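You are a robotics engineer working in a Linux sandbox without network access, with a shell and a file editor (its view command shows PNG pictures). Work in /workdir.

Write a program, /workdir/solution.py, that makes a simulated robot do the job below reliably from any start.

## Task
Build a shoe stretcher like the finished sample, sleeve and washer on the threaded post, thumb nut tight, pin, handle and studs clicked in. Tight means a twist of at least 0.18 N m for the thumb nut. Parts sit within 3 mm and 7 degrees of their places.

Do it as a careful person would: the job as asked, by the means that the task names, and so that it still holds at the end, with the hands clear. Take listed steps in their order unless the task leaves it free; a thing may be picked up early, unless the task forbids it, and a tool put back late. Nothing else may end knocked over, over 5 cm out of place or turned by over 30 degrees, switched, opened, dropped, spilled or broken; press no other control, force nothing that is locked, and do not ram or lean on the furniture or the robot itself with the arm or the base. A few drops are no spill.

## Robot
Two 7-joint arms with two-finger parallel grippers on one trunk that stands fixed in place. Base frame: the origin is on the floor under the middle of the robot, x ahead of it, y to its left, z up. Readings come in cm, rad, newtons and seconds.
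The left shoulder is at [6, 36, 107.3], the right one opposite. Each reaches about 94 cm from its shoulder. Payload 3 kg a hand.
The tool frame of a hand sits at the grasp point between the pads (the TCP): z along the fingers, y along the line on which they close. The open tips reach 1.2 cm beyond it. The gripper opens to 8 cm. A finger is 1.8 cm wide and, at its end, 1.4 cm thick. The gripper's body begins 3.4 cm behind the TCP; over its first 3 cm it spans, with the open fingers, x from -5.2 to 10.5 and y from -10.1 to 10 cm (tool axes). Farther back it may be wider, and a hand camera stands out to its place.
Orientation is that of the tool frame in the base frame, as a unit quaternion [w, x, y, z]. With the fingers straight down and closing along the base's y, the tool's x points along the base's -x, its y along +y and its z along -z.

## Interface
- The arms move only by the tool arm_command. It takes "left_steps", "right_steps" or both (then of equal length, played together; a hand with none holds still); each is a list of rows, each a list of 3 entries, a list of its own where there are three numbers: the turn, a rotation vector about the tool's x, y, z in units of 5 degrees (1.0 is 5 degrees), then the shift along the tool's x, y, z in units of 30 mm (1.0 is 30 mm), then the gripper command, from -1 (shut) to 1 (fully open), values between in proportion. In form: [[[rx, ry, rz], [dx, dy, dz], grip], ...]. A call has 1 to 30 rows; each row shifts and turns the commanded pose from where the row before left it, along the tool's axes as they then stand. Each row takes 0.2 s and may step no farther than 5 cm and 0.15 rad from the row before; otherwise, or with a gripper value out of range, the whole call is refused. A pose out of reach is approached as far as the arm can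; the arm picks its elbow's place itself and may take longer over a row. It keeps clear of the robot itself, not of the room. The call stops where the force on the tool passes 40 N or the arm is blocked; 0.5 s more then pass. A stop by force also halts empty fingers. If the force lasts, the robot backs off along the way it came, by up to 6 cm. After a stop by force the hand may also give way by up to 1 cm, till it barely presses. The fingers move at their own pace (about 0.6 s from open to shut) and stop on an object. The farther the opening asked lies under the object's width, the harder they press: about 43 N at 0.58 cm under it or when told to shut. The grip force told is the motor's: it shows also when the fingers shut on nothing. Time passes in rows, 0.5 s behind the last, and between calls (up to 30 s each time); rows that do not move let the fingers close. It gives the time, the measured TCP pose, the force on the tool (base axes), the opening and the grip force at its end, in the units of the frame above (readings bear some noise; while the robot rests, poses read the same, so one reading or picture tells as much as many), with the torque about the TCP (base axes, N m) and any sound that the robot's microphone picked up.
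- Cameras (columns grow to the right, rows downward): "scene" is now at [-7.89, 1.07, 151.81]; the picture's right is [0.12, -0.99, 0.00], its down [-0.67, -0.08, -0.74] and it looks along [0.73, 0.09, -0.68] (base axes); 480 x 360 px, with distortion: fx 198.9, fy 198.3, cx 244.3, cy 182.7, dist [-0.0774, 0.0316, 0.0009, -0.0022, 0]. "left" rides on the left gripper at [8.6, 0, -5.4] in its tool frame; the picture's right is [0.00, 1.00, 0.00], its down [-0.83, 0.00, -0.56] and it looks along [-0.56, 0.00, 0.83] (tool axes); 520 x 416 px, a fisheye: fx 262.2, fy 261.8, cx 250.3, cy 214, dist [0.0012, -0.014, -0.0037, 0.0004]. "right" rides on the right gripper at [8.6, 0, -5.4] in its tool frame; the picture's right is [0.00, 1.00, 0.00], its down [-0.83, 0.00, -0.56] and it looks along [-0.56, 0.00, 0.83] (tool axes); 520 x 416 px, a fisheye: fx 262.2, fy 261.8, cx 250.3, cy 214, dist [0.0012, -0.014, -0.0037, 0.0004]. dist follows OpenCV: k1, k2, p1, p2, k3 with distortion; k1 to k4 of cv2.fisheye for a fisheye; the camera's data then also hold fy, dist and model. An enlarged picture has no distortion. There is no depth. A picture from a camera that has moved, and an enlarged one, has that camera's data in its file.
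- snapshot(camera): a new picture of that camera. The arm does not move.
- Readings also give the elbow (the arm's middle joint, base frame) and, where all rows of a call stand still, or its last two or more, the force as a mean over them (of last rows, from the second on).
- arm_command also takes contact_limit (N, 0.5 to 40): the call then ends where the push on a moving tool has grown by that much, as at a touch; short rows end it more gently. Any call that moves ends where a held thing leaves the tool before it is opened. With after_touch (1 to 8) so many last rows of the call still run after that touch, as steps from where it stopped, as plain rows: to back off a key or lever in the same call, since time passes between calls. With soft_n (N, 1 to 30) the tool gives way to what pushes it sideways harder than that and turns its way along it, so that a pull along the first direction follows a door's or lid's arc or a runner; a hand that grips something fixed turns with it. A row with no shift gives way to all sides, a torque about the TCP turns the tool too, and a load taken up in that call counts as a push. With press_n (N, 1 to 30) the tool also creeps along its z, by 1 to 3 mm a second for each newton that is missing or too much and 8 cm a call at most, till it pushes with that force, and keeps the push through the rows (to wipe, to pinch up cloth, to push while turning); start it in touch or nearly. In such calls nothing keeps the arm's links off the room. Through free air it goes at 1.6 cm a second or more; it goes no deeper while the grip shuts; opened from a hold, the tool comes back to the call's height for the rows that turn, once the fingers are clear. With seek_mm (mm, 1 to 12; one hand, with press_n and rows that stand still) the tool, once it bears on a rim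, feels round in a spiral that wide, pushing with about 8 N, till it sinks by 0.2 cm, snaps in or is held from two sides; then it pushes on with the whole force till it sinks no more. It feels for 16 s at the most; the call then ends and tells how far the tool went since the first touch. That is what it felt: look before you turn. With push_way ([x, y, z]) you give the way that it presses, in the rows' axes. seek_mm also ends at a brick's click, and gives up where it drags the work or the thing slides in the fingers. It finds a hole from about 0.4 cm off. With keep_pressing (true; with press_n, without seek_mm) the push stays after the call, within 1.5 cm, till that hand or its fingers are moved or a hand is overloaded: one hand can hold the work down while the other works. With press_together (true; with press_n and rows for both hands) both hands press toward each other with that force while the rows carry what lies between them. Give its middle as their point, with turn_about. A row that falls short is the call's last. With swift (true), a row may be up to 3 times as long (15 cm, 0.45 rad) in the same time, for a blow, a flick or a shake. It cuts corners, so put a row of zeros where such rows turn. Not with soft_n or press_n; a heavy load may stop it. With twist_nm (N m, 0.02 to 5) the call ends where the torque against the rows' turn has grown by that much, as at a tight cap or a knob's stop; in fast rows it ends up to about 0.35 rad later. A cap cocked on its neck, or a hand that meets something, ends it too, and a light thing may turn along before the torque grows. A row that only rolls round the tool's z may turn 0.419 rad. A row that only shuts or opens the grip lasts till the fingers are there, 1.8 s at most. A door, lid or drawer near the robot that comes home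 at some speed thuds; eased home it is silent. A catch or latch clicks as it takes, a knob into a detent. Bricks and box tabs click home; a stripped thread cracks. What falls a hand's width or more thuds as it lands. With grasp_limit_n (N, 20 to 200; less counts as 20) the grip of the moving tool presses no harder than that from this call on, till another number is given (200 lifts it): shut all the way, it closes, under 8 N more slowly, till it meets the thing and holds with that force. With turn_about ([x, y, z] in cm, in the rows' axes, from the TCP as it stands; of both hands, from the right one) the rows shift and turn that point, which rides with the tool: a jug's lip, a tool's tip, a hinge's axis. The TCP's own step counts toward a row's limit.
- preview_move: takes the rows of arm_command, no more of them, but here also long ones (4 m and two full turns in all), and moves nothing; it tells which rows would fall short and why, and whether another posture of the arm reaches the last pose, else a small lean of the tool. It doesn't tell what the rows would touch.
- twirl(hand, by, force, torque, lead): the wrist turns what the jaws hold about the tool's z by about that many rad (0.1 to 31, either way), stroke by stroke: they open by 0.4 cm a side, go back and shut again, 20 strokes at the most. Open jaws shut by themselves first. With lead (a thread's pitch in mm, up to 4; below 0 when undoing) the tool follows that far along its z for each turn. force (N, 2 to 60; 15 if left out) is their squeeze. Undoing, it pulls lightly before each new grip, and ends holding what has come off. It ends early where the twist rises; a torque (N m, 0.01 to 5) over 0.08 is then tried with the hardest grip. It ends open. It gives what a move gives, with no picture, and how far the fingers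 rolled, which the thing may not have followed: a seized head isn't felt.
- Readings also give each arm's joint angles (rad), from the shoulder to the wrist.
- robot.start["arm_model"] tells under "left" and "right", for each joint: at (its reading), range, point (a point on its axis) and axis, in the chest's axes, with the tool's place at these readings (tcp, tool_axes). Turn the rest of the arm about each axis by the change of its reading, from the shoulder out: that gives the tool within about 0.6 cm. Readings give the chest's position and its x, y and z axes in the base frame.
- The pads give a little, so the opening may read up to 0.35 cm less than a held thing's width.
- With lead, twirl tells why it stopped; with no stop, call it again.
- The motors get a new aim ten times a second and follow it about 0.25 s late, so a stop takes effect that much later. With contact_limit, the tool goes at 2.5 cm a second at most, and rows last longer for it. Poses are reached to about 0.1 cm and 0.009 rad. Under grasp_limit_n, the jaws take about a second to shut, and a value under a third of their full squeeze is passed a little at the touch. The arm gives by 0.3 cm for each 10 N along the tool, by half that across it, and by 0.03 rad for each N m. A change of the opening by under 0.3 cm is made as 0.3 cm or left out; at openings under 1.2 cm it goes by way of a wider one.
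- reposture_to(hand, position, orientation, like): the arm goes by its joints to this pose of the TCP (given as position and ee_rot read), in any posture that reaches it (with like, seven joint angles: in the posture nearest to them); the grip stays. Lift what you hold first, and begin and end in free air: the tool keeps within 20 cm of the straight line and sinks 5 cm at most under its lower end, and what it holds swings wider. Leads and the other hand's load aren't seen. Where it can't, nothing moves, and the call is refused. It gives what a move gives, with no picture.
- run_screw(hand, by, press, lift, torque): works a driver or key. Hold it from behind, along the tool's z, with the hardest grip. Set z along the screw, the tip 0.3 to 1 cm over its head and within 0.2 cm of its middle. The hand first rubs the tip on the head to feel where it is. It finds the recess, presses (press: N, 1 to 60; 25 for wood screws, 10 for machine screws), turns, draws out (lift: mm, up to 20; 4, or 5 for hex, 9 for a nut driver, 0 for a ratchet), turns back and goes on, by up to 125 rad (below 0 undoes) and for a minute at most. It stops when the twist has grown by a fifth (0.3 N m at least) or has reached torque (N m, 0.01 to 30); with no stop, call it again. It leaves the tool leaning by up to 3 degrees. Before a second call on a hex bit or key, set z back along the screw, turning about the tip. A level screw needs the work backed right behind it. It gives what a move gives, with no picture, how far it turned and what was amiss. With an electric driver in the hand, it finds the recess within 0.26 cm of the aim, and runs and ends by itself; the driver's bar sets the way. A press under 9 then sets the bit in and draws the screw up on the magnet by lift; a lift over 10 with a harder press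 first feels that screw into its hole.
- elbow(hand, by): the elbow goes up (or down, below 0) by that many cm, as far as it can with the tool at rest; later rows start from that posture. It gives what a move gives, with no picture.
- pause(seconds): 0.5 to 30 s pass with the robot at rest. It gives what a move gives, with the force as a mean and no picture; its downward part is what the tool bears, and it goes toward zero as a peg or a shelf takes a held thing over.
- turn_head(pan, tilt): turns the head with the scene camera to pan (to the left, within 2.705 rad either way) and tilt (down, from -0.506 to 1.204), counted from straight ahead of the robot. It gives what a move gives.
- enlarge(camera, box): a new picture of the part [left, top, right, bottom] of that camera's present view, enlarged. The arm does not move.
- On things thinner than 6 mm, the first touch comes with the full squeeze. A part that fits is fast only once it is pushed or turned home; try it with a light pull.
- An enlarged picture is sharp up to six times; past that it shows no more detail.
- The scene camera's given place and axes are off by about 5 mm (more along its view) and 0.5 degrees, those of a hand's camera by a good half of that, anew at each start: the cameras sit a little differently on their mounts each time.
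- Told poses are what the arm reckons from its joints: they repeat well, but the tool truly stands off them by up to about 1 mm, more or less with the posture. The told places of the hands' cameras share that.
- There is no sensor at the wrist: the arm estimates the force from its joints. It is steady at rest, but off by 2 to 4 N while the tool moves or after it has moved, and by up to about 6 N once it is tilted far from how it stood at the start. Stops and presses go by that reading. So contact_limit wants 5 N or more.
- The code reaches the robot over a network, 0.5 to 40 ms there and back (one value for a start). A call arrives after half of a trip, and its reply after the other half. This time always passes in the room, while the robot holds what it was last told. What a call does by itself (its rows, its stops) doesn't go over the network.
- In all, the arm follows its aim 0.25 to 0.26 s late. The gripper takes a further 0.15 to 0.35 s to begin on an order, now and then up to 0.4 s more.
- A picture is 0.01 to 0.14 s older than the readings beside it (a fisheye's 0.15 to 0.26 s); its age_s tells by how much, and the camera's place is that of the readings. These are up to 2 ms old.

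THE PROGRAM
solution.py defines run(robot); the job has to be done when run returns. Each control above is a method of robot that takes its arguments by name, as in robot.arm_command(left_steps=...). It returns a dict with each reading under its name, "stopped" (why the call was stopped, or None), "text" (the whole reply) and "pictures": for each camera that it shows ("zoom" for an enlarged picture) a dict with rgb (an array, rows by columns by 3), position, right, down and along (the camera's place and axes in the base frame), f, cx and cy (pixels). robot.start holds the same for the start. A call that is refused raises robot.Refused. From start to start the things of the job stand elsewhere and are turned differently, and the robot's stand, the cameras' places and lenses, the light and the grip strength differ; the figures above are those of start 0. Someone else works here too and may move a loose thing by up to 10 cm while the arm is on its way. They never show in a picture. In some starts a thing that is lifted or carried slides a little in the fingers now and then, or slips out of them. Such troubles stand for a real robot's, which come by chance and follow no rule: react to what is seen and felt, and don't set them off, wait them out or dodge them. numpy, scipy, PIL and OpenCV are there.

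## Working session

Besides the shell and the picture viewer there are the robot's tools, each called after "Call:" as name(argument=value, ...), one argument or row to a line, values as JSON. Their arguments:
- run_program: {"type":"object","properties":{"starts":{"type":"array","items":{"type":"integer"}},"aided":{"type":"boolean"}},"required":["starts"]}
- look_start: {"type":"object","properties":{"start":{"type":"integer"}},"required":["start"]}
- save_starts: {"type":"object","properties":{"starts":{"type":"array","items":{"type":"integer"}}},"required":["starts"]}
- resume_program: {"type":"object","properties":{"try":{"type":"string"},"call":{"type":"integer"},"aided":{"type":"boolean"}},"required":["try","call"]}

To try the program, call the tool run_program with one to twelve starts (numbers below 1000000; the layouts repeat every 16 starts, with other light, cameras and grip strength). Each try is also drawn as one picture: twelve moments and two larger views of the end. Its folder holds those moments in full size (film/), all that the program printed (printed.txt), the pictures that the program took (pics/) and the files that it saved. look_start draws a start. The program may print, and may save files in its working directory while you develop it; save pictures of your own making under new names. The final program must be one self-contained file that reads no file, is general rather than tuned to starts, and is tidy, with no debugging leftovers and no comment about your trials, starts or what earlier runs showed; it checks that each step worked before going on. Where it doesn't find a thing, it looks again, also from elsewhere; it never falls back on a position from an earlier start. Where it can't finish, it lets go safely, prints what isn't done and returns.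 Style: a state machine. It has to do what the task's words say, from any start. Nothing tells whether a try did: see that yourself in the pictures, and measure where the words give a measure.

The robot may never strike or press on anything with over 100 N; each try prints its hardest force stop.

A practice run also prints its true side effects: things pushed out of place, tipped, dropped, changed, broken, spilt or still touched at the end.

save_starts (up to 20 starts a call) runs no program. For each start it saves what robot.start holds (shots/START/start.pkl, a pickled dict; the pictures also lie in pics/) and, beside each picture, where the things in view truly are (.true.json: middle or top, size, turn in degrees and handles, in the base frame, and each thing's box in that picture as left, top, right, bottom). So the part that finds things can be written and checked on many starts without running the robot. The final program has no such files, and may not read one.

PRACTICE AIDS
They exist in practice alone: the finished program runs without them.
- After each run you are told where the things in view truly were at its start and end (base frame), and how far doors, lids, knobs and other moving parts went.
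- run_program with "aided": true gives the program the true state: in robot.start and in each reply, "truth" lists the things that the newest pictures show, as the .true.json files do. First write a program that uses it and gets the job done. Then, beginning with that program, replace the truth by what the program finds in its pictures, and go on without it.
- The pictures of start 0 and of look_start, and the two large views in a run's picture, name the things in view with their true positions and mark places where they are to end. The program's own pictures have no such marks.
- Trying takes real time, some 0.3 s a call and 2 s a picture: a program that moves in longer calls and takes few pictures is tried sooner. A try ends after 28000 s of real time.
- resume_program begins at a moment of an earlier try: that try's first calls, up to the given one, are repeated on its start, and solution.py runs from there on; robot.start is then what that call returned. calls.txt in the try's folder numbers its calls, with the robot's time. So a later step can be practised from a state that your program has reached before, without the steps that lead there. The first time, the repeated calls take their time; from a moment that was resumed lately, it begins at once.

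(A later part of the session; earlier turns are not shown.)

```bash
cd /workdir && cat src/30_vision.py src/32_search.py
```

```text
# ---------------------------------------------------------------- pictures

WAYS = 10


class Picture:
    """One picture with its lens and the pose of its camera."""

    OPPONENT = np.array([[0.33, 0.40, 0.27], [0.55, 0.25, -0.80], [0.5, -0.5, 0.0]], np.float32)

    def __init__(self, data):
        axes = Rotation.from_matrix(np.array([data["right"], data["down"], data["along"]]).T)
        self.camera = pose(data["position"], axes.as_matrix())
        self.tool, self.hand, self.load = None, [], []
        self.focal = np.array([data["f"], data.get("fy", data["f"])])
        self.centre = np.array([data["cx"], data["cy"]])
        self.fisheye = data["dist"] if data.get("model") == "fisheye" else None
        self.rgb = np.asarray(data["rgb"], np.float32)
        self.size = np.array(self.rgb.shape[1::-1])
        self.tones = cv2.GaussianBlur(self.rgb @ self.OPPONENT.T, (0, 0), 0.8)

    def project(self, points):
        q = (points - self.camera[:3, 3]) @ self.camera[:3, :3]
        if self.fisheye is None:
            return q[..., :2] / np.maximum(q[..., 2:], 0.1) * self.focal + self.centre
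        off = np.linalg.norm(q[..., :2], axis=-1, keepdims=True) + 1e-9
        angle = np.arctan2(off, q[..., 2:])
        bent = angle * np.polyval([*self.fisheye[::-1], 1], np.minimum(angle, 1.3) ** 2)
        return q[..., :2] / off * bent * self.focal + self.centre

    def holds(self, pixels, margin=3):
        return ((pixels > margin) & (pixels < self.size - 1 - margin)).all(-1)

    def scale(self, point):
        """Pixels to the centimetre at a point."""
        return self.focal[0] / np.linalg.norm(point - self.camera[:3, 3])

    def edge_distance(self):
        """For each way that an edge may run, every pixel's distance from such an edge."""
        gx, gy = (cv2.Sobel(self.tones, -1, dx, 1 - dx) / 8 for dx in (1, 0))
        xx, xy, yy = (gx * gx).sum(2), (gx * gy).sum(2), (gy * gy).sum(2)
        slope, angle = np.sqrt(xx + yy), 0.5 * np.arctan2(2 * xy, xx - yy)
        floor = 0.8 + 2.5 * np.percentile(slope[::3, ::3], 35)
        edges = cv2.Canny(np.int16(32 * slope * np.cos(angle)), np.int16(32 * slope * np.sin(angle)),
                          32 * floor, 52 * floor, L2gradient=True) > 0
        maps = []
        for k in range(WAYS):
            chosen = edges.copy()
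            chosen[edges] = np.abs(wrap(angle[edges] - k * np.pi / WAYS, np.pi)) < 0.36
            maps.append(cv2.distanceTransform(np.uint8(~chosen), cv2.DIST_L2, 3))
        return np.minimum(maps, 60).astype(np.float16)

    def edge_gaps(self, pixels, normals):
        ways = np.round(np.arctan2(normals[:, 1], normals[:, 0]) * WAYS / np.pi).astype(int) % WAYS
        index = np.clip(pixels + 0.5, 0, self.size - 1).astype(int)
        return self.edge_distance[ways, index[..., 1], index[..., 0]].astype(np.float32)


def sample(image, pixels):
    grid = np.asarray(pixels, np.float32).reshape(-1, *pixels.shape[-2:])
    values = cv2.remap(image, grid, None, cv2.INTER_LINEAR, borderMode=cv2.BORDER_REPLICATE)
    return values.reshape(pixels.shape[:-1] + image.shape[2:])


def hidden(points, eye, bodies, slack=0.02):
    """Which of the points the bodies, pairs of shape and pose, hide from the eye."""
    result = np.zeros(len(points), bool)
    for shape, T in bodies:
        back = inverse(T)
        local, lens = apply(back, points), apply(back, eye)
        rays = unit(local - lens)
        for corners, planes, _ in shape.solids:
            middle = corners.mean(0)
            passing = np.linalg.norm(np.cross(rays, middle - lens), axis=1)
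            near = np.flatnonzero(
                ~result & (passing < np.linalg.norm(corners - middle, axis=1).max()))
            here = local[near] @ planes[:, :3].T + planes[:, 3] + slack
            there = planes[:, :3] @ lens + planes[:, 3] + slack
            crossing = here / (here - there + 1e-12)
            enter = np.where(here > 0, np.where(there > 0, 2.0, crossing), 0.0).max(1)
            leave = np.where((here <= 0) & (there > 0), crossing, 1.0).min(1)
            result[near] = enter < leave
    return result


class Outline:
    """The edges of some bodies that a picture should show."""

    def __init__(self, picture, bodies, others=(), spacing=3.0):
        eye = picture.camera[:3, 3]
        columns = []
        for shape, T in bodies:
            to_eye = unit(apply(inverse(T), eye) - shape.points)
            a, b = ((side * to_eye).sum(1) for side in shape.sides)
            border = (a > 0) != (b > 0)
            shown = np.flatnonzero(border | (shape.sharp & (np.minimum(a, b) > 0.12)))
            seen_length = shape.lengths[shown] * np.linalg.norm(
                np.cross(shape.tangents[shown], to_eye[shown]), axis=1)
            run = np.cumsum(seen_length) * picture.scale(apply(T, shape.middle)) / spacing
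            shown = shown[np.diff(np.floor(run), prepend=0) > 0]
            outward = shape.sides[0][shown] + shape.sides[1][shown]
            columns.append((apply(T, shape.points[shown]), shape.tangents[shown] @ T[:3, :3].T,
                            outward @ T[:3, :3].T, border[shown], shape.on_rim[shown],
                            shape.materials[shown]))
        columns = [np.concatenate(column) for column in zip(*columns)]
        free = ~hidden(columns[0], eye, bodies)
        self.whole = max(free.sum(), 1)
        free &= picture.holds(picture.project(columns[0]))
        free[free] = ~hidden(columns[0][free], eye, others)
        self.points, tangents, outward, self.border, self.on_rim, self.materials = (
            column[free] for column in columns)
        self.picture = picture
        self.pixels = picture.project(self.points)
        along = unit(picture.project(self.points + 0.01 * tangents) - self.pixels)
        normals = along[:, ::-1] * (1, -1)
        out = picture.project(self.points + 0.01 * outward) - self.pixels
        self.normals = normals * np.where((normals * out).sum(1) < 0, -1, 1)[:, None]

    def jacobian(self, pivot):
        """How the pixels move with a shift of the bodies and a turn about the pivot."""
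        shift = np.stack([self.picture.project(self.points + 1e-3 * e) - self.pixels
                          for e in np.eye(3)], 2) / 1e-3
        return np.concatenate([shift, np.cross((self.points - pivot)[:, None], shift)], 2)

    def scan(self, reach):
        """Finds the steps in tone that lie across each edge point."""
        offsets = np.arange(-reach - 2, reach + 3, dtype=float)
        lines = self.pixels[:, None] + offsets[:, None] * self.normals[:, None]
        along = (self.normals[:, ::-1] * (1, -1))[:, None]
        tones = sum(sample(self.picture.tones, lines + k * along) for k in (-1.5, 0, 1.5)) / 3
        slope = np.linalg.norm(tones[:, 2:] - tones[:, :-2], axis=2) / 2
        before, at, after = slope[:, :-2], slope[:, 1:-1], slope[:, 2:]
        floor = 0.6 + 2.0 * np.percentile(slope, 30)
        peak = (at > before) & (at >= after) & (at > floor)
        peak &= at > 0.4 * cv2.dilate(np.ascontiguousarray(at), np.ones((1, 9), np.uint8))
        self.steps = offsets[2:-2] + np.clip(
            0.5 * (before - after) / np.minimum(before - 2 * at + after, -1e-6), -0.5, 0.5)
        self.strength = np.where(peak, at / (at + 2 * floor), 0.0)

    def match(self, moved, width):
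        """For edge points moved along their normals: the way left to go, and its weight."""
        left = self.steps - moved[:, None]
        worth = self.strength * np.exp(-0.5 * (left / width) ** 2)
        rows, best = np.arange(len(left)), worth.argmax(1)
        return left[rows, best], worth[rows, best]


def freedom(shift, spin, axes=np.eye(4)):
    """How far a pose may be off: cm along and degrees about the three axes."""
    return block_diag(axes[:3, :3] * shift, axes[:3, :3] * np.radians(spin))


class Fit:
    """Fits the pose of a group of bodies to the edges in pictures.

    A sight is a picture, the bodies as they stand to the pose, and other bodies
    that may hide them. support is the share of the expected edges that was found,
    seen the share of all edges that were in view."""

    def __init__(self, sights, guess, pivot, basis, search=True):
        self.sights, self.guess, self.pivot, self.basis = sights, guess, pivot, basis
        self.pose, self.support, self.seen, self.rim_support = guess, 0.0, 0.0, 0.0
        start, best = np.zeros(basis.shape[1]), -np.inf
        for state in self._search(start) if search else [start]:
            state, support, seen, rim_support = self._refine(state)
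            merit = support - 0.004 * state @ state
            if merit > best:
                best, self.pose = merit, self._pose_at(state)
                self.support, self.seen, self.rim_support = support, seen, rim_support
            if self.support > 0.93:
                break

    def _pose_at(self, state):
        change = self.basis @ state
        return pose(change[:3]) @ about(self.pivot, change[3:]) @ self.guess

    def _outlines(self, state):
        T, pivot = self._pose_at(state), self.pivot + self.basis[:3] @ state
        outlines = [Outline(picture, [(shape, T @ P) for shape, P in bodies], others)
                    for picture, bodies, others in self.sights]
        return [(o, o.jacobian(pivot) @ self.basis) for o in outlines if len(o.points) > 8]

    def _search(self, start):
        """The few best poses from a random search that narrows round by round."""
        outlines = self._outlines(start)
        if not outlines:
            return []
        every = max(1, sum(len(o.points) for o, _ in outlines) // 140)
        rows = np.concatenate([(J * o.normals[..., None]).sum(1) for o, J in outlines])
        stiffness, modes = np.linalg.eigh(rows.T @ rows / len(rows))
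        stiffness = np.sqrt(np.abs(stiffness))
        random = np.random.default_rng(0)
        states = random.normal(size=(3000, len(start))) * random.uniform(0, 1.8, (3000, 1))
        for width in np.geomspace(max(0.3 * np.linalg.norm(stiffness), 2.5), 1.8, 6):
            score = np.concatenate([np.exp(-0.5 * (o.picture.edge_gaps(
                o.pixels[::every] + np.tensordot(states, J[::every], (1, 2)),
                o.normals[::every]) / width) ** 2) for o, J in outlines], 1).mean(1)
            states = states[np.argsort(0.004 * (states ** 2).sum(1) - score)[:400]]
            leaders = distinct(states, states @ modes * stiffness, 1.3 * width, 12)
            steps = random.normal(size=(len(leaders), 90, len(start)))
            steps[:, 0] = 0
            steps *= np.minimum(0.45 * width / (stiffness + 1e-9), 0.5)
            states = (leaders[:, None] + steps @ modes.T).reshape(-1, len(start))
        return leaders[:3]

    def _refine(self, state):
        for widths in ((3.0, 2.2, 1.6), (2.0, 1.4, 1.2), (1.2, 1.2, 1.2)):
            outlines, begin = self._outlines(state), state
            if not outlines:
                return state, 0.0, 0.0, 0.0
            for outline, _ in outlines:
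                outline.scan(10)
            for width in widths:
                normal, pull, found = np.eye(len(state)), -state, []
                for outline, J in outlines:
                    rows = (J * outline.normals[..., None]).sum(1)
                    slack = np.hypot(1, 0.007 * outline.picture.scale(outline.points[0]))
                    left, weight = outline.match(rows @ (state - begin), width * slack)
                    normal += rows.T @ (rows * weight[:, None]) / slack ** 2
                    pull = pull + rows.T @ (weight * left) / slack ** 2
                    found.append((weight > 0.1) & (np.abs(left) < 1.3 * slack))
                state = state + np.linalg.solve(normal, pull)
        found = np.concatenate(found)
        on_rim = np.concatenate([o.on_rim for o, _ in outlines])
        return (state, found.mean(), len(found) / sum(o.whole for o, _ in outlines),
                found[on_rim].mean() if on_rim.any() else 1.0)


def best_fit(sights, guess, pivot, usual, wide):
    """The fit within the usual freedom, unless the wide one gives a clearly better fit."""
    fit = Fit(sights, guess, pivot, usual)
    if fit.support < 0.88:
        other = Fit(sights, guess, pivot, wide)
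        if other.support > fit.support + 0.1:
            note("    wide fit %.2f > %.2f" % (other.support, fit.support))  #DEV
            return other
    return fit


def distinct(items, places, distance, count):
    """The first few items whose places lie a distance apart."""
    free, chosen = np.ones(len(items), bool), []
    while free.any() and len(chosen) < count:
        chosen.append(free.argmax())
        free &= np.linalg.norm(places - places[chosen[-1]], axis=1) > distance
    return items[chosen]


# ---------------------------------------------------------------- search by colour

CELL, LAYER, LAYERS = 0.25, 0.5, 12


def colour_maps(picture):
    """For each material, how well every pixel of a whole picture suits it."""
    rgb = cv2.GaussianBlur(picture.rgb, (0, 0), 0.7)
    width, height = picture.size
    palm = np.median(rgb[-10:, width // 3:-width // 3], axis=(0, 1))
    r, g, b = np.moveaxis(rgb * palm.mean() / palm + 4, 2, 0)
    table = np.percentile(g[20:height // 2, width // 5:-width // 5], 40)

    def over(value, low, high):
        return np.clip((value - low) / (high - low), 0, 1)

    hue = (g - b) / np.maximum(r - b, 1)
    warm = over(1 - b / r, 0.12, 0.24) * over(hue, 0.33, 0.45) * over(r / table, 0.8, 1.2)
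    warm = np.maximum(warm, 0.9 * over(np.minimum(r, g) / np.percentile(r, 99.95), 0.82, 0.9))
    red = over(1 - g / r, 0.35, 0.48) * over(hue, 0.33, 0.2)
    blue = over(1 - r / b, 0.2, 0.32)
    grey = over(np.abs(r - b) / np.maximum(r, b), 0.26, 0.14)
    return np.stack([warm, warm, red, blue, grey * over(g / table, 1.35, 1.9),
                     grey * over(g / table, 2.4, 1.7)], 2).astype(np.float32)


@functools.lru_cache(maxsize=None)
def top_view(kind, rest):
    """Points on the upper side of a resting thing with their materials and weights,
    and points round it with the material that should not show there."""
    corners = apply(kind.rests[rest], kind.shape.corners)
    low, high = corners.min(0), corners.max(0)
    grid = np.stack(np.meshgrid(np.arange(low[0] - 0.9, high[0] + 1, 0.2),
                                np.arange(low[1] - 0.9, high[1] + 1, 0.2),
                                np.arange(high[2], low[2] - 0.1, -0.1), indexing="ij"), 3)
    solid = kind.shape.probe(apply(inverse(kind.rests[rest]), grid.reshape(-1, 3)), 0.04)
    solid = solid.reshape(grid.shape[:3])
    first = (*np.indices(solid.shape[:2]), (solid >= 0).argmax(2))
    filled = solid[first] >= 0
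    points, materials = grid[first][filled], solid[first][filled]
    away = cv2.distanceTransform(np.uint8(~filled), cv2.DIST_L2, 3)
    random = np.random.default_rng(0)
    ring = random.permutation(grid[first][(away > 2.2) & (away < 3.3)])[:40]
    distances = np.linalg.norm(ring[:, None, :2] - points[:, :2], axis=2)
    ring[:, 2] = (points[:, 2] * (distances < 2)).max(1)
    rarity = np.bincount(materials)[materials] ** -0.5
    chosen = random.choice(len(points), 70, p=rarity / rarity.sum())
    return points[chosen], materials[chosen], ring, materials[distances.argmin(1)]


def paint(image, picture, bodies, value):
    """Covers the bodies in an image of the picture's size."""
    for shape, T in bodies:
        for k, (corners, _, _) in enumerate(shape.solids):
            pixels = picture.project(apply(T, np.vstack([corners, shape.points[shape.owners == k]])))
            outline = cv2.convexHull(pixels.round().astype(np.int32))
            cv2.fillConvexPoly(image, outline, value)
            cv2.polylines(image, [outline], True, value, 2)
    return image


class Overview:
    """The colours of whole pictures, laid out over the table in layers of height."""

    def __init__(self, pictures):
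        eyes = np.array([picture.camera[:2, 3] for picture in pictures])
        self.origin = eyes.min(0) - (22, 40)
        xs, ys = (np.arange(a, b, CELL) for a, b in zip(self.origin, eyes.max(0) + (46, 40)))
        heights = TABLE + LAYER * np.arange(LAYERS)
        grid = np.stack(np.meshgrid(heights, xs, ys, indexing="ij"), 3)[..., [1, 2, 0]]
        self.layers = np.zeros(grid.shape[:3] + (BLACK + 1,), np.float32)
        self.views = []
        for picture in pictures:
            pixels = picture.project(grid).astype(np.float32)
            lens = np.zeros(picture.rgb.shape[:2], np.float32)
            cv2.circle(lens, picture.centre.astype(int).tolist(), int(picture.focal[0]), 1, -1)
            weight = (30 / np.linalg.norm(grid - picture.camera[:3, 3], axis=3)) ** 8
            weight *= sample(paint(lens, picture, picture.hand + picture.load, 0), pixels) * picture.holds(pixels, 0)
            self.views.append((picture, colour_maps(picture), pixels, weight))

    def lay_out(self, materials, known):
        """Fills the layers for some materials; known bodies count neither for nor against."""
        self.layers[:] = 0
        total = 1e-9 + sum(view[3] for view in self.views)
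        for picture, colours, pixels, weight in self.views:
            covered = paint(np.zeros(colours.shape[:2], np.uint8), picture, known, 1)
            for material in materials:
                image = np.where(covered, np.float32(0.4), colours[..., material])
                self.layers[..., material] += sample(image, pixels) * weight / total

    def look_up(self, cells, points, materials):
        """The layers' values at points that are counted from each of the cells."""
        steps = np.round(points / (CELL, CELL, LAYER)).astype(int)
        strides = np.array(self.layers.strides) // self.layers.itemsize
        offsets = steps[:, :2] @ strides[1:3] + np.clip(steps[:, 2], 0, LAYERS - 1) * strides[0]
        return self.layers.take((cells @ strides[1:3])[:, None] + offsets + materials, mode="clip")

    def rate(self, kind, rest, cells, move):
        """How well the colours suit a thing that is moved so from each of the cells."""
        points, materials, ring, ring_materials = top_view(kind, rest)
        ring = apply(move, ring)
        around = np.minimum(self.look_up(cells, ring, ring_materials),
                            self.look_up(cells, ring * (1, 1, 0), ring_materials))
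        return self.look_up(cells, apply(move, points), materials).mean(1) - 0.7 * around.mean(1)

    def candidates(self, kind, bench, count):
        """The likeliest poses of a thing among those on the bench, each with its rating."""
        self.lay_out({material for _, _, material in kind.shape.solids}, bench.bodies("backdrop"))
        found = []
        for rest, resting in enumerate(kind.rests):
            points, materials, _, _ = top_view(kind, rest)
            main = np.bincount(materials[materials != BLACK]).argmax()
            own = points[materials == main]
            anchor = own[np.linalg.norm(own - own.mean(0), axis=1).argmin()]
            stride = 1 if kind.shape.radius < 3 else 2
            layer = self.layers[round(anchor[2] / LAYER), ::stride, ::stride, main]
            cells = np.argwhere(layer > 0.4) * stride
            places = np.column_stack([self.origin + cells * CELL, np.full(len(cells), TABLE)])
            free = bench.vacant(places + Z * (anchor[2] - 0.05))
            cells, places = cells[free], places[free]
            period = 2 * np.pi / (kind.turns if resting[2, 2] > 0.99 else 1)
            for yaw in np.arange(0, period, min(0.6 / kind.shape.radius, 0.27)):
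                move = turn(Z * yaw) @ pose(-anchor * (1, 1, 0))
                rating = self.rate(kind, rest, cells, move)
                found += [(rating[k], pose(places[k]) @ move @ resting)
                          for k in np.argsort(-rating)[:60] if rating[k] > 0.4]
        found.sort(key=lambda entry: -entry[0])
        reach = 0.5 * min(kind.shape.radius, 4)
        marks = [np.hstack([apply(T, kind.shape.middle), reach * T[:3, 2],
                            reach * (kind.turns < 3) * T[:3, 0]]) for _, T in found]
        return [found[k] for k in distinct(np.arange(len(found)), np.array(marks), 1.1, count)]
```

```bash
cd /workdir && cat src/35_chain.py src/38_clearance.py src/40_arm.py src/50_bench.py
```

```text
# ---------------------------------------------------------------- kinematics


class Chain:
    """The joints of one arm. Every method takes many postures or poses at once."""

    EASY = np.array([0.0, 0.2, 0.0, 2.0, 0.0, 1.2, -0.8])
    STIFFNESS = np.array([0.5, 0.2, 1.0, 0.2, 0.4, 0.6, 0.05])

    def __init__(self, model, chest):
        self.rest = np.array(model["at"])
        self.low, self.high = np.array(model["range"]).T
        self.low[[3, 5]] = 0.5, 0.1  # the elbow and the wrist lose their way when stretched
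        self.points = apply(chest, model["point"])
        self.axes = unit(np.array(model["axis"]) @ chest[:3, :3].T)
        self.tool = chest @ pose(model["tcp"], np.transpose(model["tool_axes"]))
        self.shoulder = self.points[0]

    def forward(self, postures):
        """The tool's poses, and the points and axes of the joints."""
        T, points, axes = np.tile(np.eye(4), (len(postures), 1, 1)), [], []
        for point, axis, angles in zip(self.points, self.axes, (postures - self.rest).T):
            points.append(T[:, :3, :3] @ point + T[:, :3, 3])
            axes.append(T[:, :3, :3] @ axis)
            K = np.zeros((4, 4))
            K[:3, :3], K[:3, 3] = np.cross(np.eye(3), axis), np.cross(point, axis)
            angles = angles[:, None, None]
            T = T @ (np.eye(4) + np.sin(angles) * K + (1 - np.cos(angles)) * (K @ K))
        return T @ self.tool, np.stack(points, 1), np.stack(axes, 1)

    def seeds(self, targets):
        """Elbow-up postures that point the arm at the targets, with the hand rolled to suit."""
        wrists = targets[:, :3, 3] - 21 * targets[:, :3, 2] - self.shoulder
        bearing = np.arctan2(wrists[:, 1], wrists[:, 0])
        heading = np.arctan2(-targets[:, 1, 0] - targets[:, 0, 1], targets[:, 1, 1] - targets[:, 0, 0])
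        postures = np.tile(self.EASY, (len(targets), 1))
        postures[:, 0] = bearing * self.axes[0, 2]
        postures[:, 6] = 0
        roll = self.forward(postures[:1])[2][0, 6, 2]
        middle = (self.low[6] + self.high[6]) / 2
        postures[:, 6] = middle + wrap((heading - bearing) * np.sign(roll) - middle)
        return postures

    def solve(self, targets, postures=None):
        """Postures for the targets, and the angle that each leaves to the nearest
        joint limit; it is below zero where the target is out of reach."""
        targets = np.asarray(targets)
        postures = self.seeds(targets) if postures is None else np.array(postures)
        for pull in np.repeat((0.5, 0.0), (12, 4)):
            tools, points, axes = self.forward(postures)
            spin = Rotation.from_matrix(targets[:, :3, :3] @ tools[:, :3, :3].transpose(0, 2, 1))
            miss = np.hstack([(targets - tools)[:, :3, 3] / 30, spin.as_rotvec()])
            Jt = np.concatenate([np.cross(axes, tools[:, None, :3, 3] - points) / 30, axes], 2)
            J = Jt.transpose(0, 2, 1)
            inside = np.clip(postures, self.low + 0.4, self.high - 0.4)
            wish = pull * (self.STIFFNESS * (self.EASY - postures) + 3 * (inside - postures))
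            change = wish + (Jt @ np.linalg.solve(J @ Jt + 1e-3 * np.eye(6),
                                                  miss[..., None] - J @ wish[..., None]))[..., 0]
            change *= 0.5 / np.maximum(np.abs(change).max(1, keepdims=True), 0.5)
            postures = np.clip(postures + change, self.low, self.high)
        ease = np.minimum(postures - self.low, self.high - postures).min(1)
        return postures, np.where(np.linalg.norm(miss, axis=1) < 0.01, ease, -1.0)



# ---------------------------------------------------------------- clearance


def skin(xs, ys, zs, spacing=1.1):
    """Points all over the faces of a box."""
    points = box(*(np.linspace(*span, int(np.ceil(np.ptp(span) / spacing)) + 1)
                   for span in (xs, ys, zs)))
    return points[~in_box(points, points.min(0), points.max(0))]


# In the tool's axes: the gripper's body, its plug, the camera, the wrist.
HAND_POINTS = np.vstack([
    skin((-2.1, 2.1), (-10, 10), (-10, -3.7)), skin((-5.2, -3), (-1.6, 1.6), (-10, -4.5)),
    skin((3.2, 9.8), (-2.5, 2.5), (-10, -5.15)), skin((10.7, 11.6), (-2.5, 2.5), (-10, -7.5)),
    lathe([(6.9, -11.6), (6.9, -13.8)] + [(4.7, z) for z in range(-27, -14, 3)], sides=32)])


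def finger_points(openings, room=0.0):
    """Points on both fingers for each of the openings, with some room round them."""
    pad = skin((-0.88 - room, 0.88 + room), (0, 1.45 + room), (-0.55, 1.18), 0.45)
    shank = skin((-1.05 - room, 1.05 + room), (0.8, 1.55 + room), (-3.4, -0.55), 0.55)
    shank[:, 1] += np.interp(shank[:, 2], (-2, -0.55), (1.25, 0))
    finger = np.vstack([pad, shank]) + np.multiply.outer(openings, Y / 2)[:, None]
    return np.hstack([finger, finger * (1, -1, 1)])


def touches(points, bodies, margin):
    """Which of the points lie within the margin of one of the bodies."""
    result = np.zeros(len(points), bool)
    for shape, T in bodies:
        result |= shape.probe(apply(inverse(T), points), margin) >= 0
    return result


def clashes(clouds, bodies, margin):
    """Which of the clouds of points come within the margin of the table or of a body."""
    low, high = clouds.min(1) - margin, clouds.max(1) + margin
    result = low[:, 2] < TABLE
    for shape, T in bodies:
        corners = apply(T, shape.corners)
        near = np.flatnonzero(~result & (low < corners.max(0)).all(1) & (high > corners.min(0)).all(1))
        rows, columns = np.nonzero(clouds[near, :, 2] < corners[:, 2].max() + margin)
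        result[near[rows[touches(clouds[near[rows], columns], [(shape, T)], margin)]]] = True
    return result


def fingers_clash(tools, openings, bodies, room=0.0, margin=0.0):
    """Where the fingers have no room; their tips may just rest on something."""
    return clashes(spread(tools, finger_points(openings, room)) + Z * 0.08, bodies, margin)


# ---------------------------------------------------------------- arms

CAMERA_MOUNT = pose((8.62, 0, -5.4), [[0, -0.82652, -0.5629], [1, 0, 0], [0, -0.5629, 0.82652]])
WIDEST = 8.0
TOUCH = 8.0
CLEAR = TABLE + 6.8

FINGER = Shape([(box((-0.97, 0.97), (-0.1, 1.5), (-0.6, 1.25)), BLACK),
                (np.vstack([box((-1, 1), (0.75, 1.6), (-0.45,)),
                            box((-1.2, 1.2), (1.1, 2.8), (-3.4, -2.0))]), BLACK)])
PALM = Shape([(box((-2.1, 2.1), (-10, 10), (-9, -3.3)), BLACK)])
FINGER_EDGES = np.array([
    [(0.869, 1.428, 1.071), (0.866, 1.443, -0.45)], [(0.868, 0.946, 1.031), (0.886, 0.941, -0.542)],
    [(0.886, 0.941, -0.542), (0.891, 0.1, -0.511)], [(0.871, 1.523, -0.469), (0.941, 1.95, -1.209)],
    [(0.89, 0.803, -0.555), (-0.902, 0.8, -0.558)], [(-0.902, 0.8, -0.558), (-1.008, 1.535, -1.842)],
    [(-0.902, 0.8, -0.558), (-0.81, 0.04, -0.533)], [(0.723, 0.908, 1.138), (0.662, 0.061, 1.167)]])


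class Setback(Exception):
    """A step did not go as expected."""


@dataclass
class Hold:
    """A thing in the fingers: its bodies, its pose in the tool's axes, the fingers' gap."""

    group: list
    pose: np.ndarray
    gap: float


class Arm:
    """One arm with its gripper and camera. It keeps the robot's latest readings."""

    def __init__(self, robot, side, readings):
        self.robot, self.side, self.readings = robot, side, readings
        self.chain = Chain(readings["arm_model"][side],
                           pose(readings["chest position"], np.transpose(readings["chest axes"])))
        self.parking = pose((36, 60 if side == "left" else -60, 104)) @ DOWN
        self.mount, self.calibrated = CAMERA_MOUNT, False
        self.opening, self.hold, self.heard = WIDEST, None, ""

    @property
    def pose(self):
        w, x, y, z = self.readings[self.side + "_ee_rot"]
        return pose(self.readings[self.side + "_position"],
                    Rotation.from_quat([x, y, z, w]).as_matrix())

    @property
    def gap(self):
        return self.readings[self.side + "_finger_gap"]

    @property
    def joints(self):
        return np.array(self.readings[self.side + "_joint angles"])

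    @property
    def force(self):
        return np.array(self.readings[self.side + "_wrist_force"])

    @property
    def torque(self):
        return np.array(self.readings[self.side + "_wrist_torque"])

    def call(self, control, **arguments):
        """Runs a control; tells why it stopped short, or None."""
        try:
            reply = getattr(self.robot, control)(**arguments)
        except self.robot.Refused as refusal:
            raise Setback(f"the robot refused a move: {refusal}") from refusal
        self.readings.update(reply)
        self.heard += "".join(line for line in reply["text"].splitlines() if line.startswith("heard"))
        if self.hold and self.gap < 0.5 * self.hold.gap:
            self.hold = None
            raise Setback("the part left the fingers")
        return reply["stopped"]

    def rows(self, targets, step, spin):
        """Rows that lead through the target poses in straight lines."""
        rows, here = [], self.pose
        grip = float(np.clip(2 * self.opening / WIDEST - 1, -1, 1))
        for target in targets:
            distance, angle = apart(here, target)
            count = int(np.ceil(max(distance / step, angle / spin, 0.5)))
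            for left in range(count, 0, -1):
                there = blend(here, target, 1 / left)
                change = inverse(here) @ there
                rows.append([(np.degrees(rotvec(change)) / 5).tolist(),
                             (change[:3, 3] / 3).tolist(), grip])
                here = there
        return rows

    def move(self, *targets, step=2.0, spin=0.14, **options):
        """Goes through the poses; tells why it stopped short, or None."""
        rows = self.rows(targets, step, spin)
        for first in range(0, len(rows), 30):
            steps = {self.side + "_steps": rows[first:first + 30]}
            if stopped := self.call("arm_command", **steps, **options):
                return stopped
        return None

    def feel(self, target, step=0.15, limit=TOUCH):
        """Goes gently toward a pose; tells whether a touch ended the way."""
        return bool(self.move(target, step=step, contact_limit=limit))

    def settle(self, target, tolerance=0.04):
        """Corrects the pose till it is reached closely."""
        for _ in range(4):
            distance, angle = apart(self.pose, target)
            if (distance < tolerance and angle < 0.01) or self.feel(target, 0.4):
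                return

    def bear_down(self, force, *targets, **options):
        """Presses straight down while it goes through the poses."""
        return self.move(*targets, press_n=force, push_way=(-self.pose[2, :3]).tolist(), **options)

    def let_up(self):
        """Takes a press back, by as much as the arm has given."""
        self.move(raised(self.pose, 0.03 * max(self.force[2], 0.0)), step=0.3)

    def grip(self, opening):
        self.opening = min(opening, WIDEST)
        self.move(self.pose)

    def tip_points(self):
        """Points on the fingers and on what they hold, in the tool's axes."""
        load = placed(self.hold.pose, self.hold.group) if self.hold else []
        return np.vstack([*finger_points([max(self.gap, self.opening)])]
                         + [apply(T, shape.points[::4]) for shape, T in load])

    def lifted(self, T, level):
        """The pose, raised till all of the hand and its load is above a level."""
        lowest = apply(T, np.vstack([self.tip_points(), HAND_POINTS]))[:, 2].min()
        return raised(T, max(level - lowest, 0.0))

    def route(self, goal, posture, bodies):
        """A low, free path to above the goal, with the hand turning as the joints allow."""
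        start = self.pose
        count = max(apart(start, goal)[0] / 1.5, np.abs(posture - self.joints).max() / 0.07, 2)
        shares = np.linspace(0, 1, 2 * int(count / 2) + 1)[:, None]
        line = self.chain.forward(self.joints + shares * (posture - self.joints))[0]
        line[:, :3, 3] = start[:3, 3] + shares * (goal - start)[:3, 3]
        line[[0, -1]] = start, goal
        tips = self.tip_points()
        lowest = spread(line, np.vstack([tips, HAND_POINTS]))[..., 2].min(1)
        for bow, level in itertools.product((0, 6, 12, 20), (1.5, 3.5, 5.0, 6.8, 9.0, 12.0)):
            path = line.copy()
            path[:, 0, 3] -= bow * np.sin(np.pi * shares[:, 0])
            path[:, 2, 3] += np.maximum(TABLE + level - lowest, 0)
            if not (clashes(spread(path[1:-1], tips), bodies, 0.9).any()
                    or clashes(spread(path[1:-1], HAND_POINTS), bodies, 0.9).any()):
                return path[::2]
        raise Setback("there is no free way for the hand")

    def travel(self, goal, bodies):
        """Rises, crosses over the bodies and comes down to a pose in free air."""
        (posture,), (ease,) = self.chain.solve([goal])
        if ease < 0:
            raise Setback("the place is out of reach")
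        path = self.route(goal, posture, bodies)
        if apart(self.pose, path[0])[0] > 0.3:
            self.move(path[0])
        stopped = self.move(*path[1:], step=4.5, spin=0.149)
        if not stopped and apart(self.pose, path[-1])[1] > 0.1:
            self.move(self.lifted(self.pose, CLEAR + 8))
            high = self.lifted(goal, CLEAR + 8)
            x, y, z, w = Rotation.from_matrix(high[:3, :3]).as_quat().tolist()
            self.call("reposture_to", hand=self.side, position=high[:3, 3].tolist(),
                      orientation=[w, x, y, z], like=posture.tolist())
        for _ in range(2):
            if not stopped and apart(self.pose, goal)[0] > 0.25:
                stopped = self.move(goal)
        if stopped or apart(self.pose, goal)[0] > 0.6:
            raise Setback(f"the {self.side} hand did not get where it should")

    def hand_bodies(self, T):
        """What of the hand may be in its camera's way."""
        return [(PALM, T)] + [(FINGER, T @ turn(Z * a) @ pose(Y * self.gap / 2)) for a in (0, np.pi)]

    def aim(self, picture, T):
        """Tells a picture where the tool is, and with it the camera, the hand and its load."""
        picture.tool, picture.camera, picture.hand = T, T @ self.mount, self.hand_bodies(T)
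        picture.load = placed(T @ self.hold.pose, self.hold.group) if self.hold else []
        return picture

    def picture(self, data):
        picture = Picture(data)
        return self.aim(picture, pose(self.pose[:3, 3], (picture.camera @ inverse(CAMERA_MOUNT))[:3, :3]))

    def snapshot(self):
        return self.picture(self.robot.snapshot(camera=self.side)["pictures"][self.side])

    def lens(self):
        return self.snapshot()

    def zoom(self, points, margin=12):
        """An enlarged picture that holds the points."""
        size = self.lens.size - 1
        pixels = np.clip(self.aim(self.lens, self.pose).project(points), (50, 0), size - (70, 0))
        side = np.clip(np.ptp(pixels, axis=0).max() + 2 * margin, 80, 300)
        corner = np.clip((pixels.min(0) + pixels.max(0) - side) / 2, 0, size - side)
        reply = self.robot.enlarge(camera=self.side,
                                   box=[int(v) for v in (*corner, *(corner + side))])
        return self.picture(reply["pictures"]["zoom"])

    def calibrate(self):
        """Finds how the camera sits on its mount from its view of the fingers."""
        sights = []
        for opening, groups in ((1.6, ([-1, 1],)), (WIDEST, ([-1], [1]))):
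            self.grip(opening)
            for sides in groups:
                lines = np.vstack([(FINGER_EDGES + Y * self.gap / 2) * (1, s, 1) for s in sides])
                picture = self.zoom(apply(self.pose, lines.reshape(-1, 3)), margin=22)
                picture.camera = CAMERA_MOUNT
                fingers = Shape([], [(line, unit(X - Z), BLACK) for line in lines])
                sights.append((picture, [(fingers, SAME)], []))
        fit = Fit(sights, SAME, CAMERA_MOUNT[:3, 3], freedom(0.25, 0.2))
        if fit.support > 0.65:
            self.mount, self.calibrated = inverse(fit.pose) @ CAMERA_MOUNT, True
        note("calibrate", self.side, round(fit.support, 2), self.mount[:3, 3])  #DEV


# ---------------------------------------------------------------- the bench


class Bench:
    """Where things are, as last seen."""

    def __init__(self):
        self.lying = {}      # poses in the base frame
        self.fitted = {}     # poses in the frame's axes
        self.extent = None   # the corners of an area that is known to be table

    def place_of(self, name):
        if name in self.fitted:
            return self.lying["frame"] @ self.fitted[name]
        return self.lying[name]

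    def group(self, name):
        """A thing with all that goes along with it, in its own axes."""
        along = self.fitted.items() if name == "frame" else ()
        return [(KINDS[name].shape, SAME)] + [(KINDS[part].shape, T) for part, T in along]

    def bodies(self, *but):
        """Shapes and poses of everything but the named things."""
        names = [name for name in self.lying if name not in but]
        if "frame" in names:
            names += [name for name in self.fitted if name not in but]
        bodies = [(KINDS[name].shape, self.place_of(name)) for name in names]
        if "sample" in names and "backdrop" not in but:
            bodies.append((BACKDROP, self.lying["sample"]))
        return bodies

    def vacant(self, points):
        """Which points lie in front of the sample's line and in no known thing."""
        free = ~touches(points, self.bodies(), 0.1)
        if "sample" in self.lying:
            free &= apply(inverse(self.lying["sample"]), points)[:, 0] < -0.8
        return free

    def fit(self, name, T):
        self.lying.pop(name, None)
        self.fitted[name] = T

    def unfit(self, name, T):
        self.fitted.pop(name, None)
        self.lying[name] = T

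    def measure_extent(self):
        """The table reaches at least as far as the things on it, in the sample's axes."""
        bodies = placed(inverse(self.lying["sample"]), self.bodies("backdrop"))
        corners = np.vstack([apply(T, shape.corners)[:, :2] for shape, T in bodies])
        self.extent = corners.min(0), np.array([0.0, corners[:, 1].max()])

    def record(self, name, seen, expected):
        """Notes a pose; a thing that rests just as expected keeps that height and tilt."""
        level = pose((*seen[:2, 3], expected[2, 3]),
                     (turn(Z * yaw_of(seen @ inverse(expected))) @ expected)[:3, :3])
        rise, tilt = apart(level, seen)
        self.lying[name] = level if rise < 0.25 and tilt < 0.03 else seen


def shown(picture, points, others):
    """The share of the points that a picture shows."""
    inside = picture.holds(picture.project(points))
    return (inside & ~hidden(points, picture.camera[:3, 3], picture.hand + picture.load + others)).mean()


class Search:
    """Looks for things on the table from where the hands' cameras are now."""

    ORDER = ("sample", "peg block", "frame", "right toe", "left toe", "heel", "bridge",
             "rest block", "right stud", "left stud", "handle", "nut", "sleeve", "pin", "washer")

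    def __init__(self, bench, arms):
        self.bench, self.arms = bench, arms
        self.wholes = [arm.snapshot() for arm in arms]
        self.zooms = []

    def overview(self):
        return Overview(self.wholes)

    def pictures_of(self, points):
        """Enlarged pictures of the points from the cameras that see them well."""
        worth = [shown(whole, points, self.bench.bodies()) * whole.scale(points.mean(0))
                 for whole in self.wholes]
        for arm, whole, value in zip(self.arms, self.wholes, worth):
            if value > max(0.85 * max(worth), 0.5):
                inside = points[whole.holds(whole.project(points))]
                size = max(np.ptp(points, axis=0).max(), 4)
                taken = [zoom for owner, zoom in self.zooms
                         if owner is arm and zoom.holds(zoom.project(inside)).mean() > 0.97
                         and zoom.scale(points[0]) * size > 90]
                if not taken:
                    taken = [arm.zoom(inside)]
                    self.zooms.append((arm, taken[0]))
                yield taken[0]

    def examine(self, name, guess):
        """Fits a thing near a guess; gives its pose and how surely it is there."""
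        kind, group, others = KINDS[name], self.bench.group(name), self.bench.bodies()
        points = np.vstack([apply(T, shape.points[::7]) for shape, T in placed(guess, group)])
        sights = [(picture, group, picture.hand + picture.load + others)
                  for picture in self.pictures_of(points)]
        fit = Fit(sights, guess, apply(guess, kind.shape.middle), kind.resting_leeway(guess, 0.4, 0.05))
        upper = apply(fit.pose, kind.shape.points[kind.shape.points[:, 2] >= 0])
        possible = touches(upper, others, -0.3).mean() < 0.05
        return fit.pose, possible * fit.support * min(1.0, 0.5 + 1.5 * fit.seen)

    def guesses(self, name, last):
        """Where a thing may be: where it last was, where it is kept, where its colours show."""
        if last is not None:
            yield 1.0, last
        for holder, T in HOMES.get(name, ()):
            if holder in self.bench.lying:
                home = self.bench.lying[holder] @ T
                top = apply(home, [Z * (KINDS[name].shape.high[2] - 0.2)])
                if home[2, 3] > TABLE - 0.5 and not touches(top, self.bench.bodies(holder), 0).any():
                    yield 1.0, home
        yield from self.overview.candidates(KINDS[name], self.bench, 8)

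    def find(self, name, bar, last=None):
        """Puts a thing on the bench if it is seen more surely than the bar."""
        best, allowance = None, 0.08 * (name in ("sample", "frame"))
        for rating, guess in self.guesses(name, last):
            if 0.75 + 0.25 * rating > bar:
                seen, merit = self.examine(name, guess)
                certainty = 0.75 * merit + 0.25 * rating + allowance
                if certainty > bar:
                    best, bar = (seen, guess), certainty
                    if rating == 1.0 and bar > 0.8:
                        break
        if best is not None:
            note("  found", name, "%.2f" % bar, best[0][:3, 3], round(np.degrees(yaw_of(best[0]))))  #DEV
            self.bench.record(name, *best)
        return best is not None

    def renew(self):
        """Looks for everything anew, the plainest first; names what is missing."""
        bench = self.bench
        last, bench.lying = bench.lying, {}
        names = [name for name in self.ORDER if name not in bench.fitted]
        for bar, name in itertools.product((0.76, 0.68), names):
            if name not in bench.lying:
                self.find(name, bar, last.get(name))
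        missing = [name for name in names if name not in bench.lying]
        bench.lying.update({name: last[name] for name in missing if name in last})
        return missing
```

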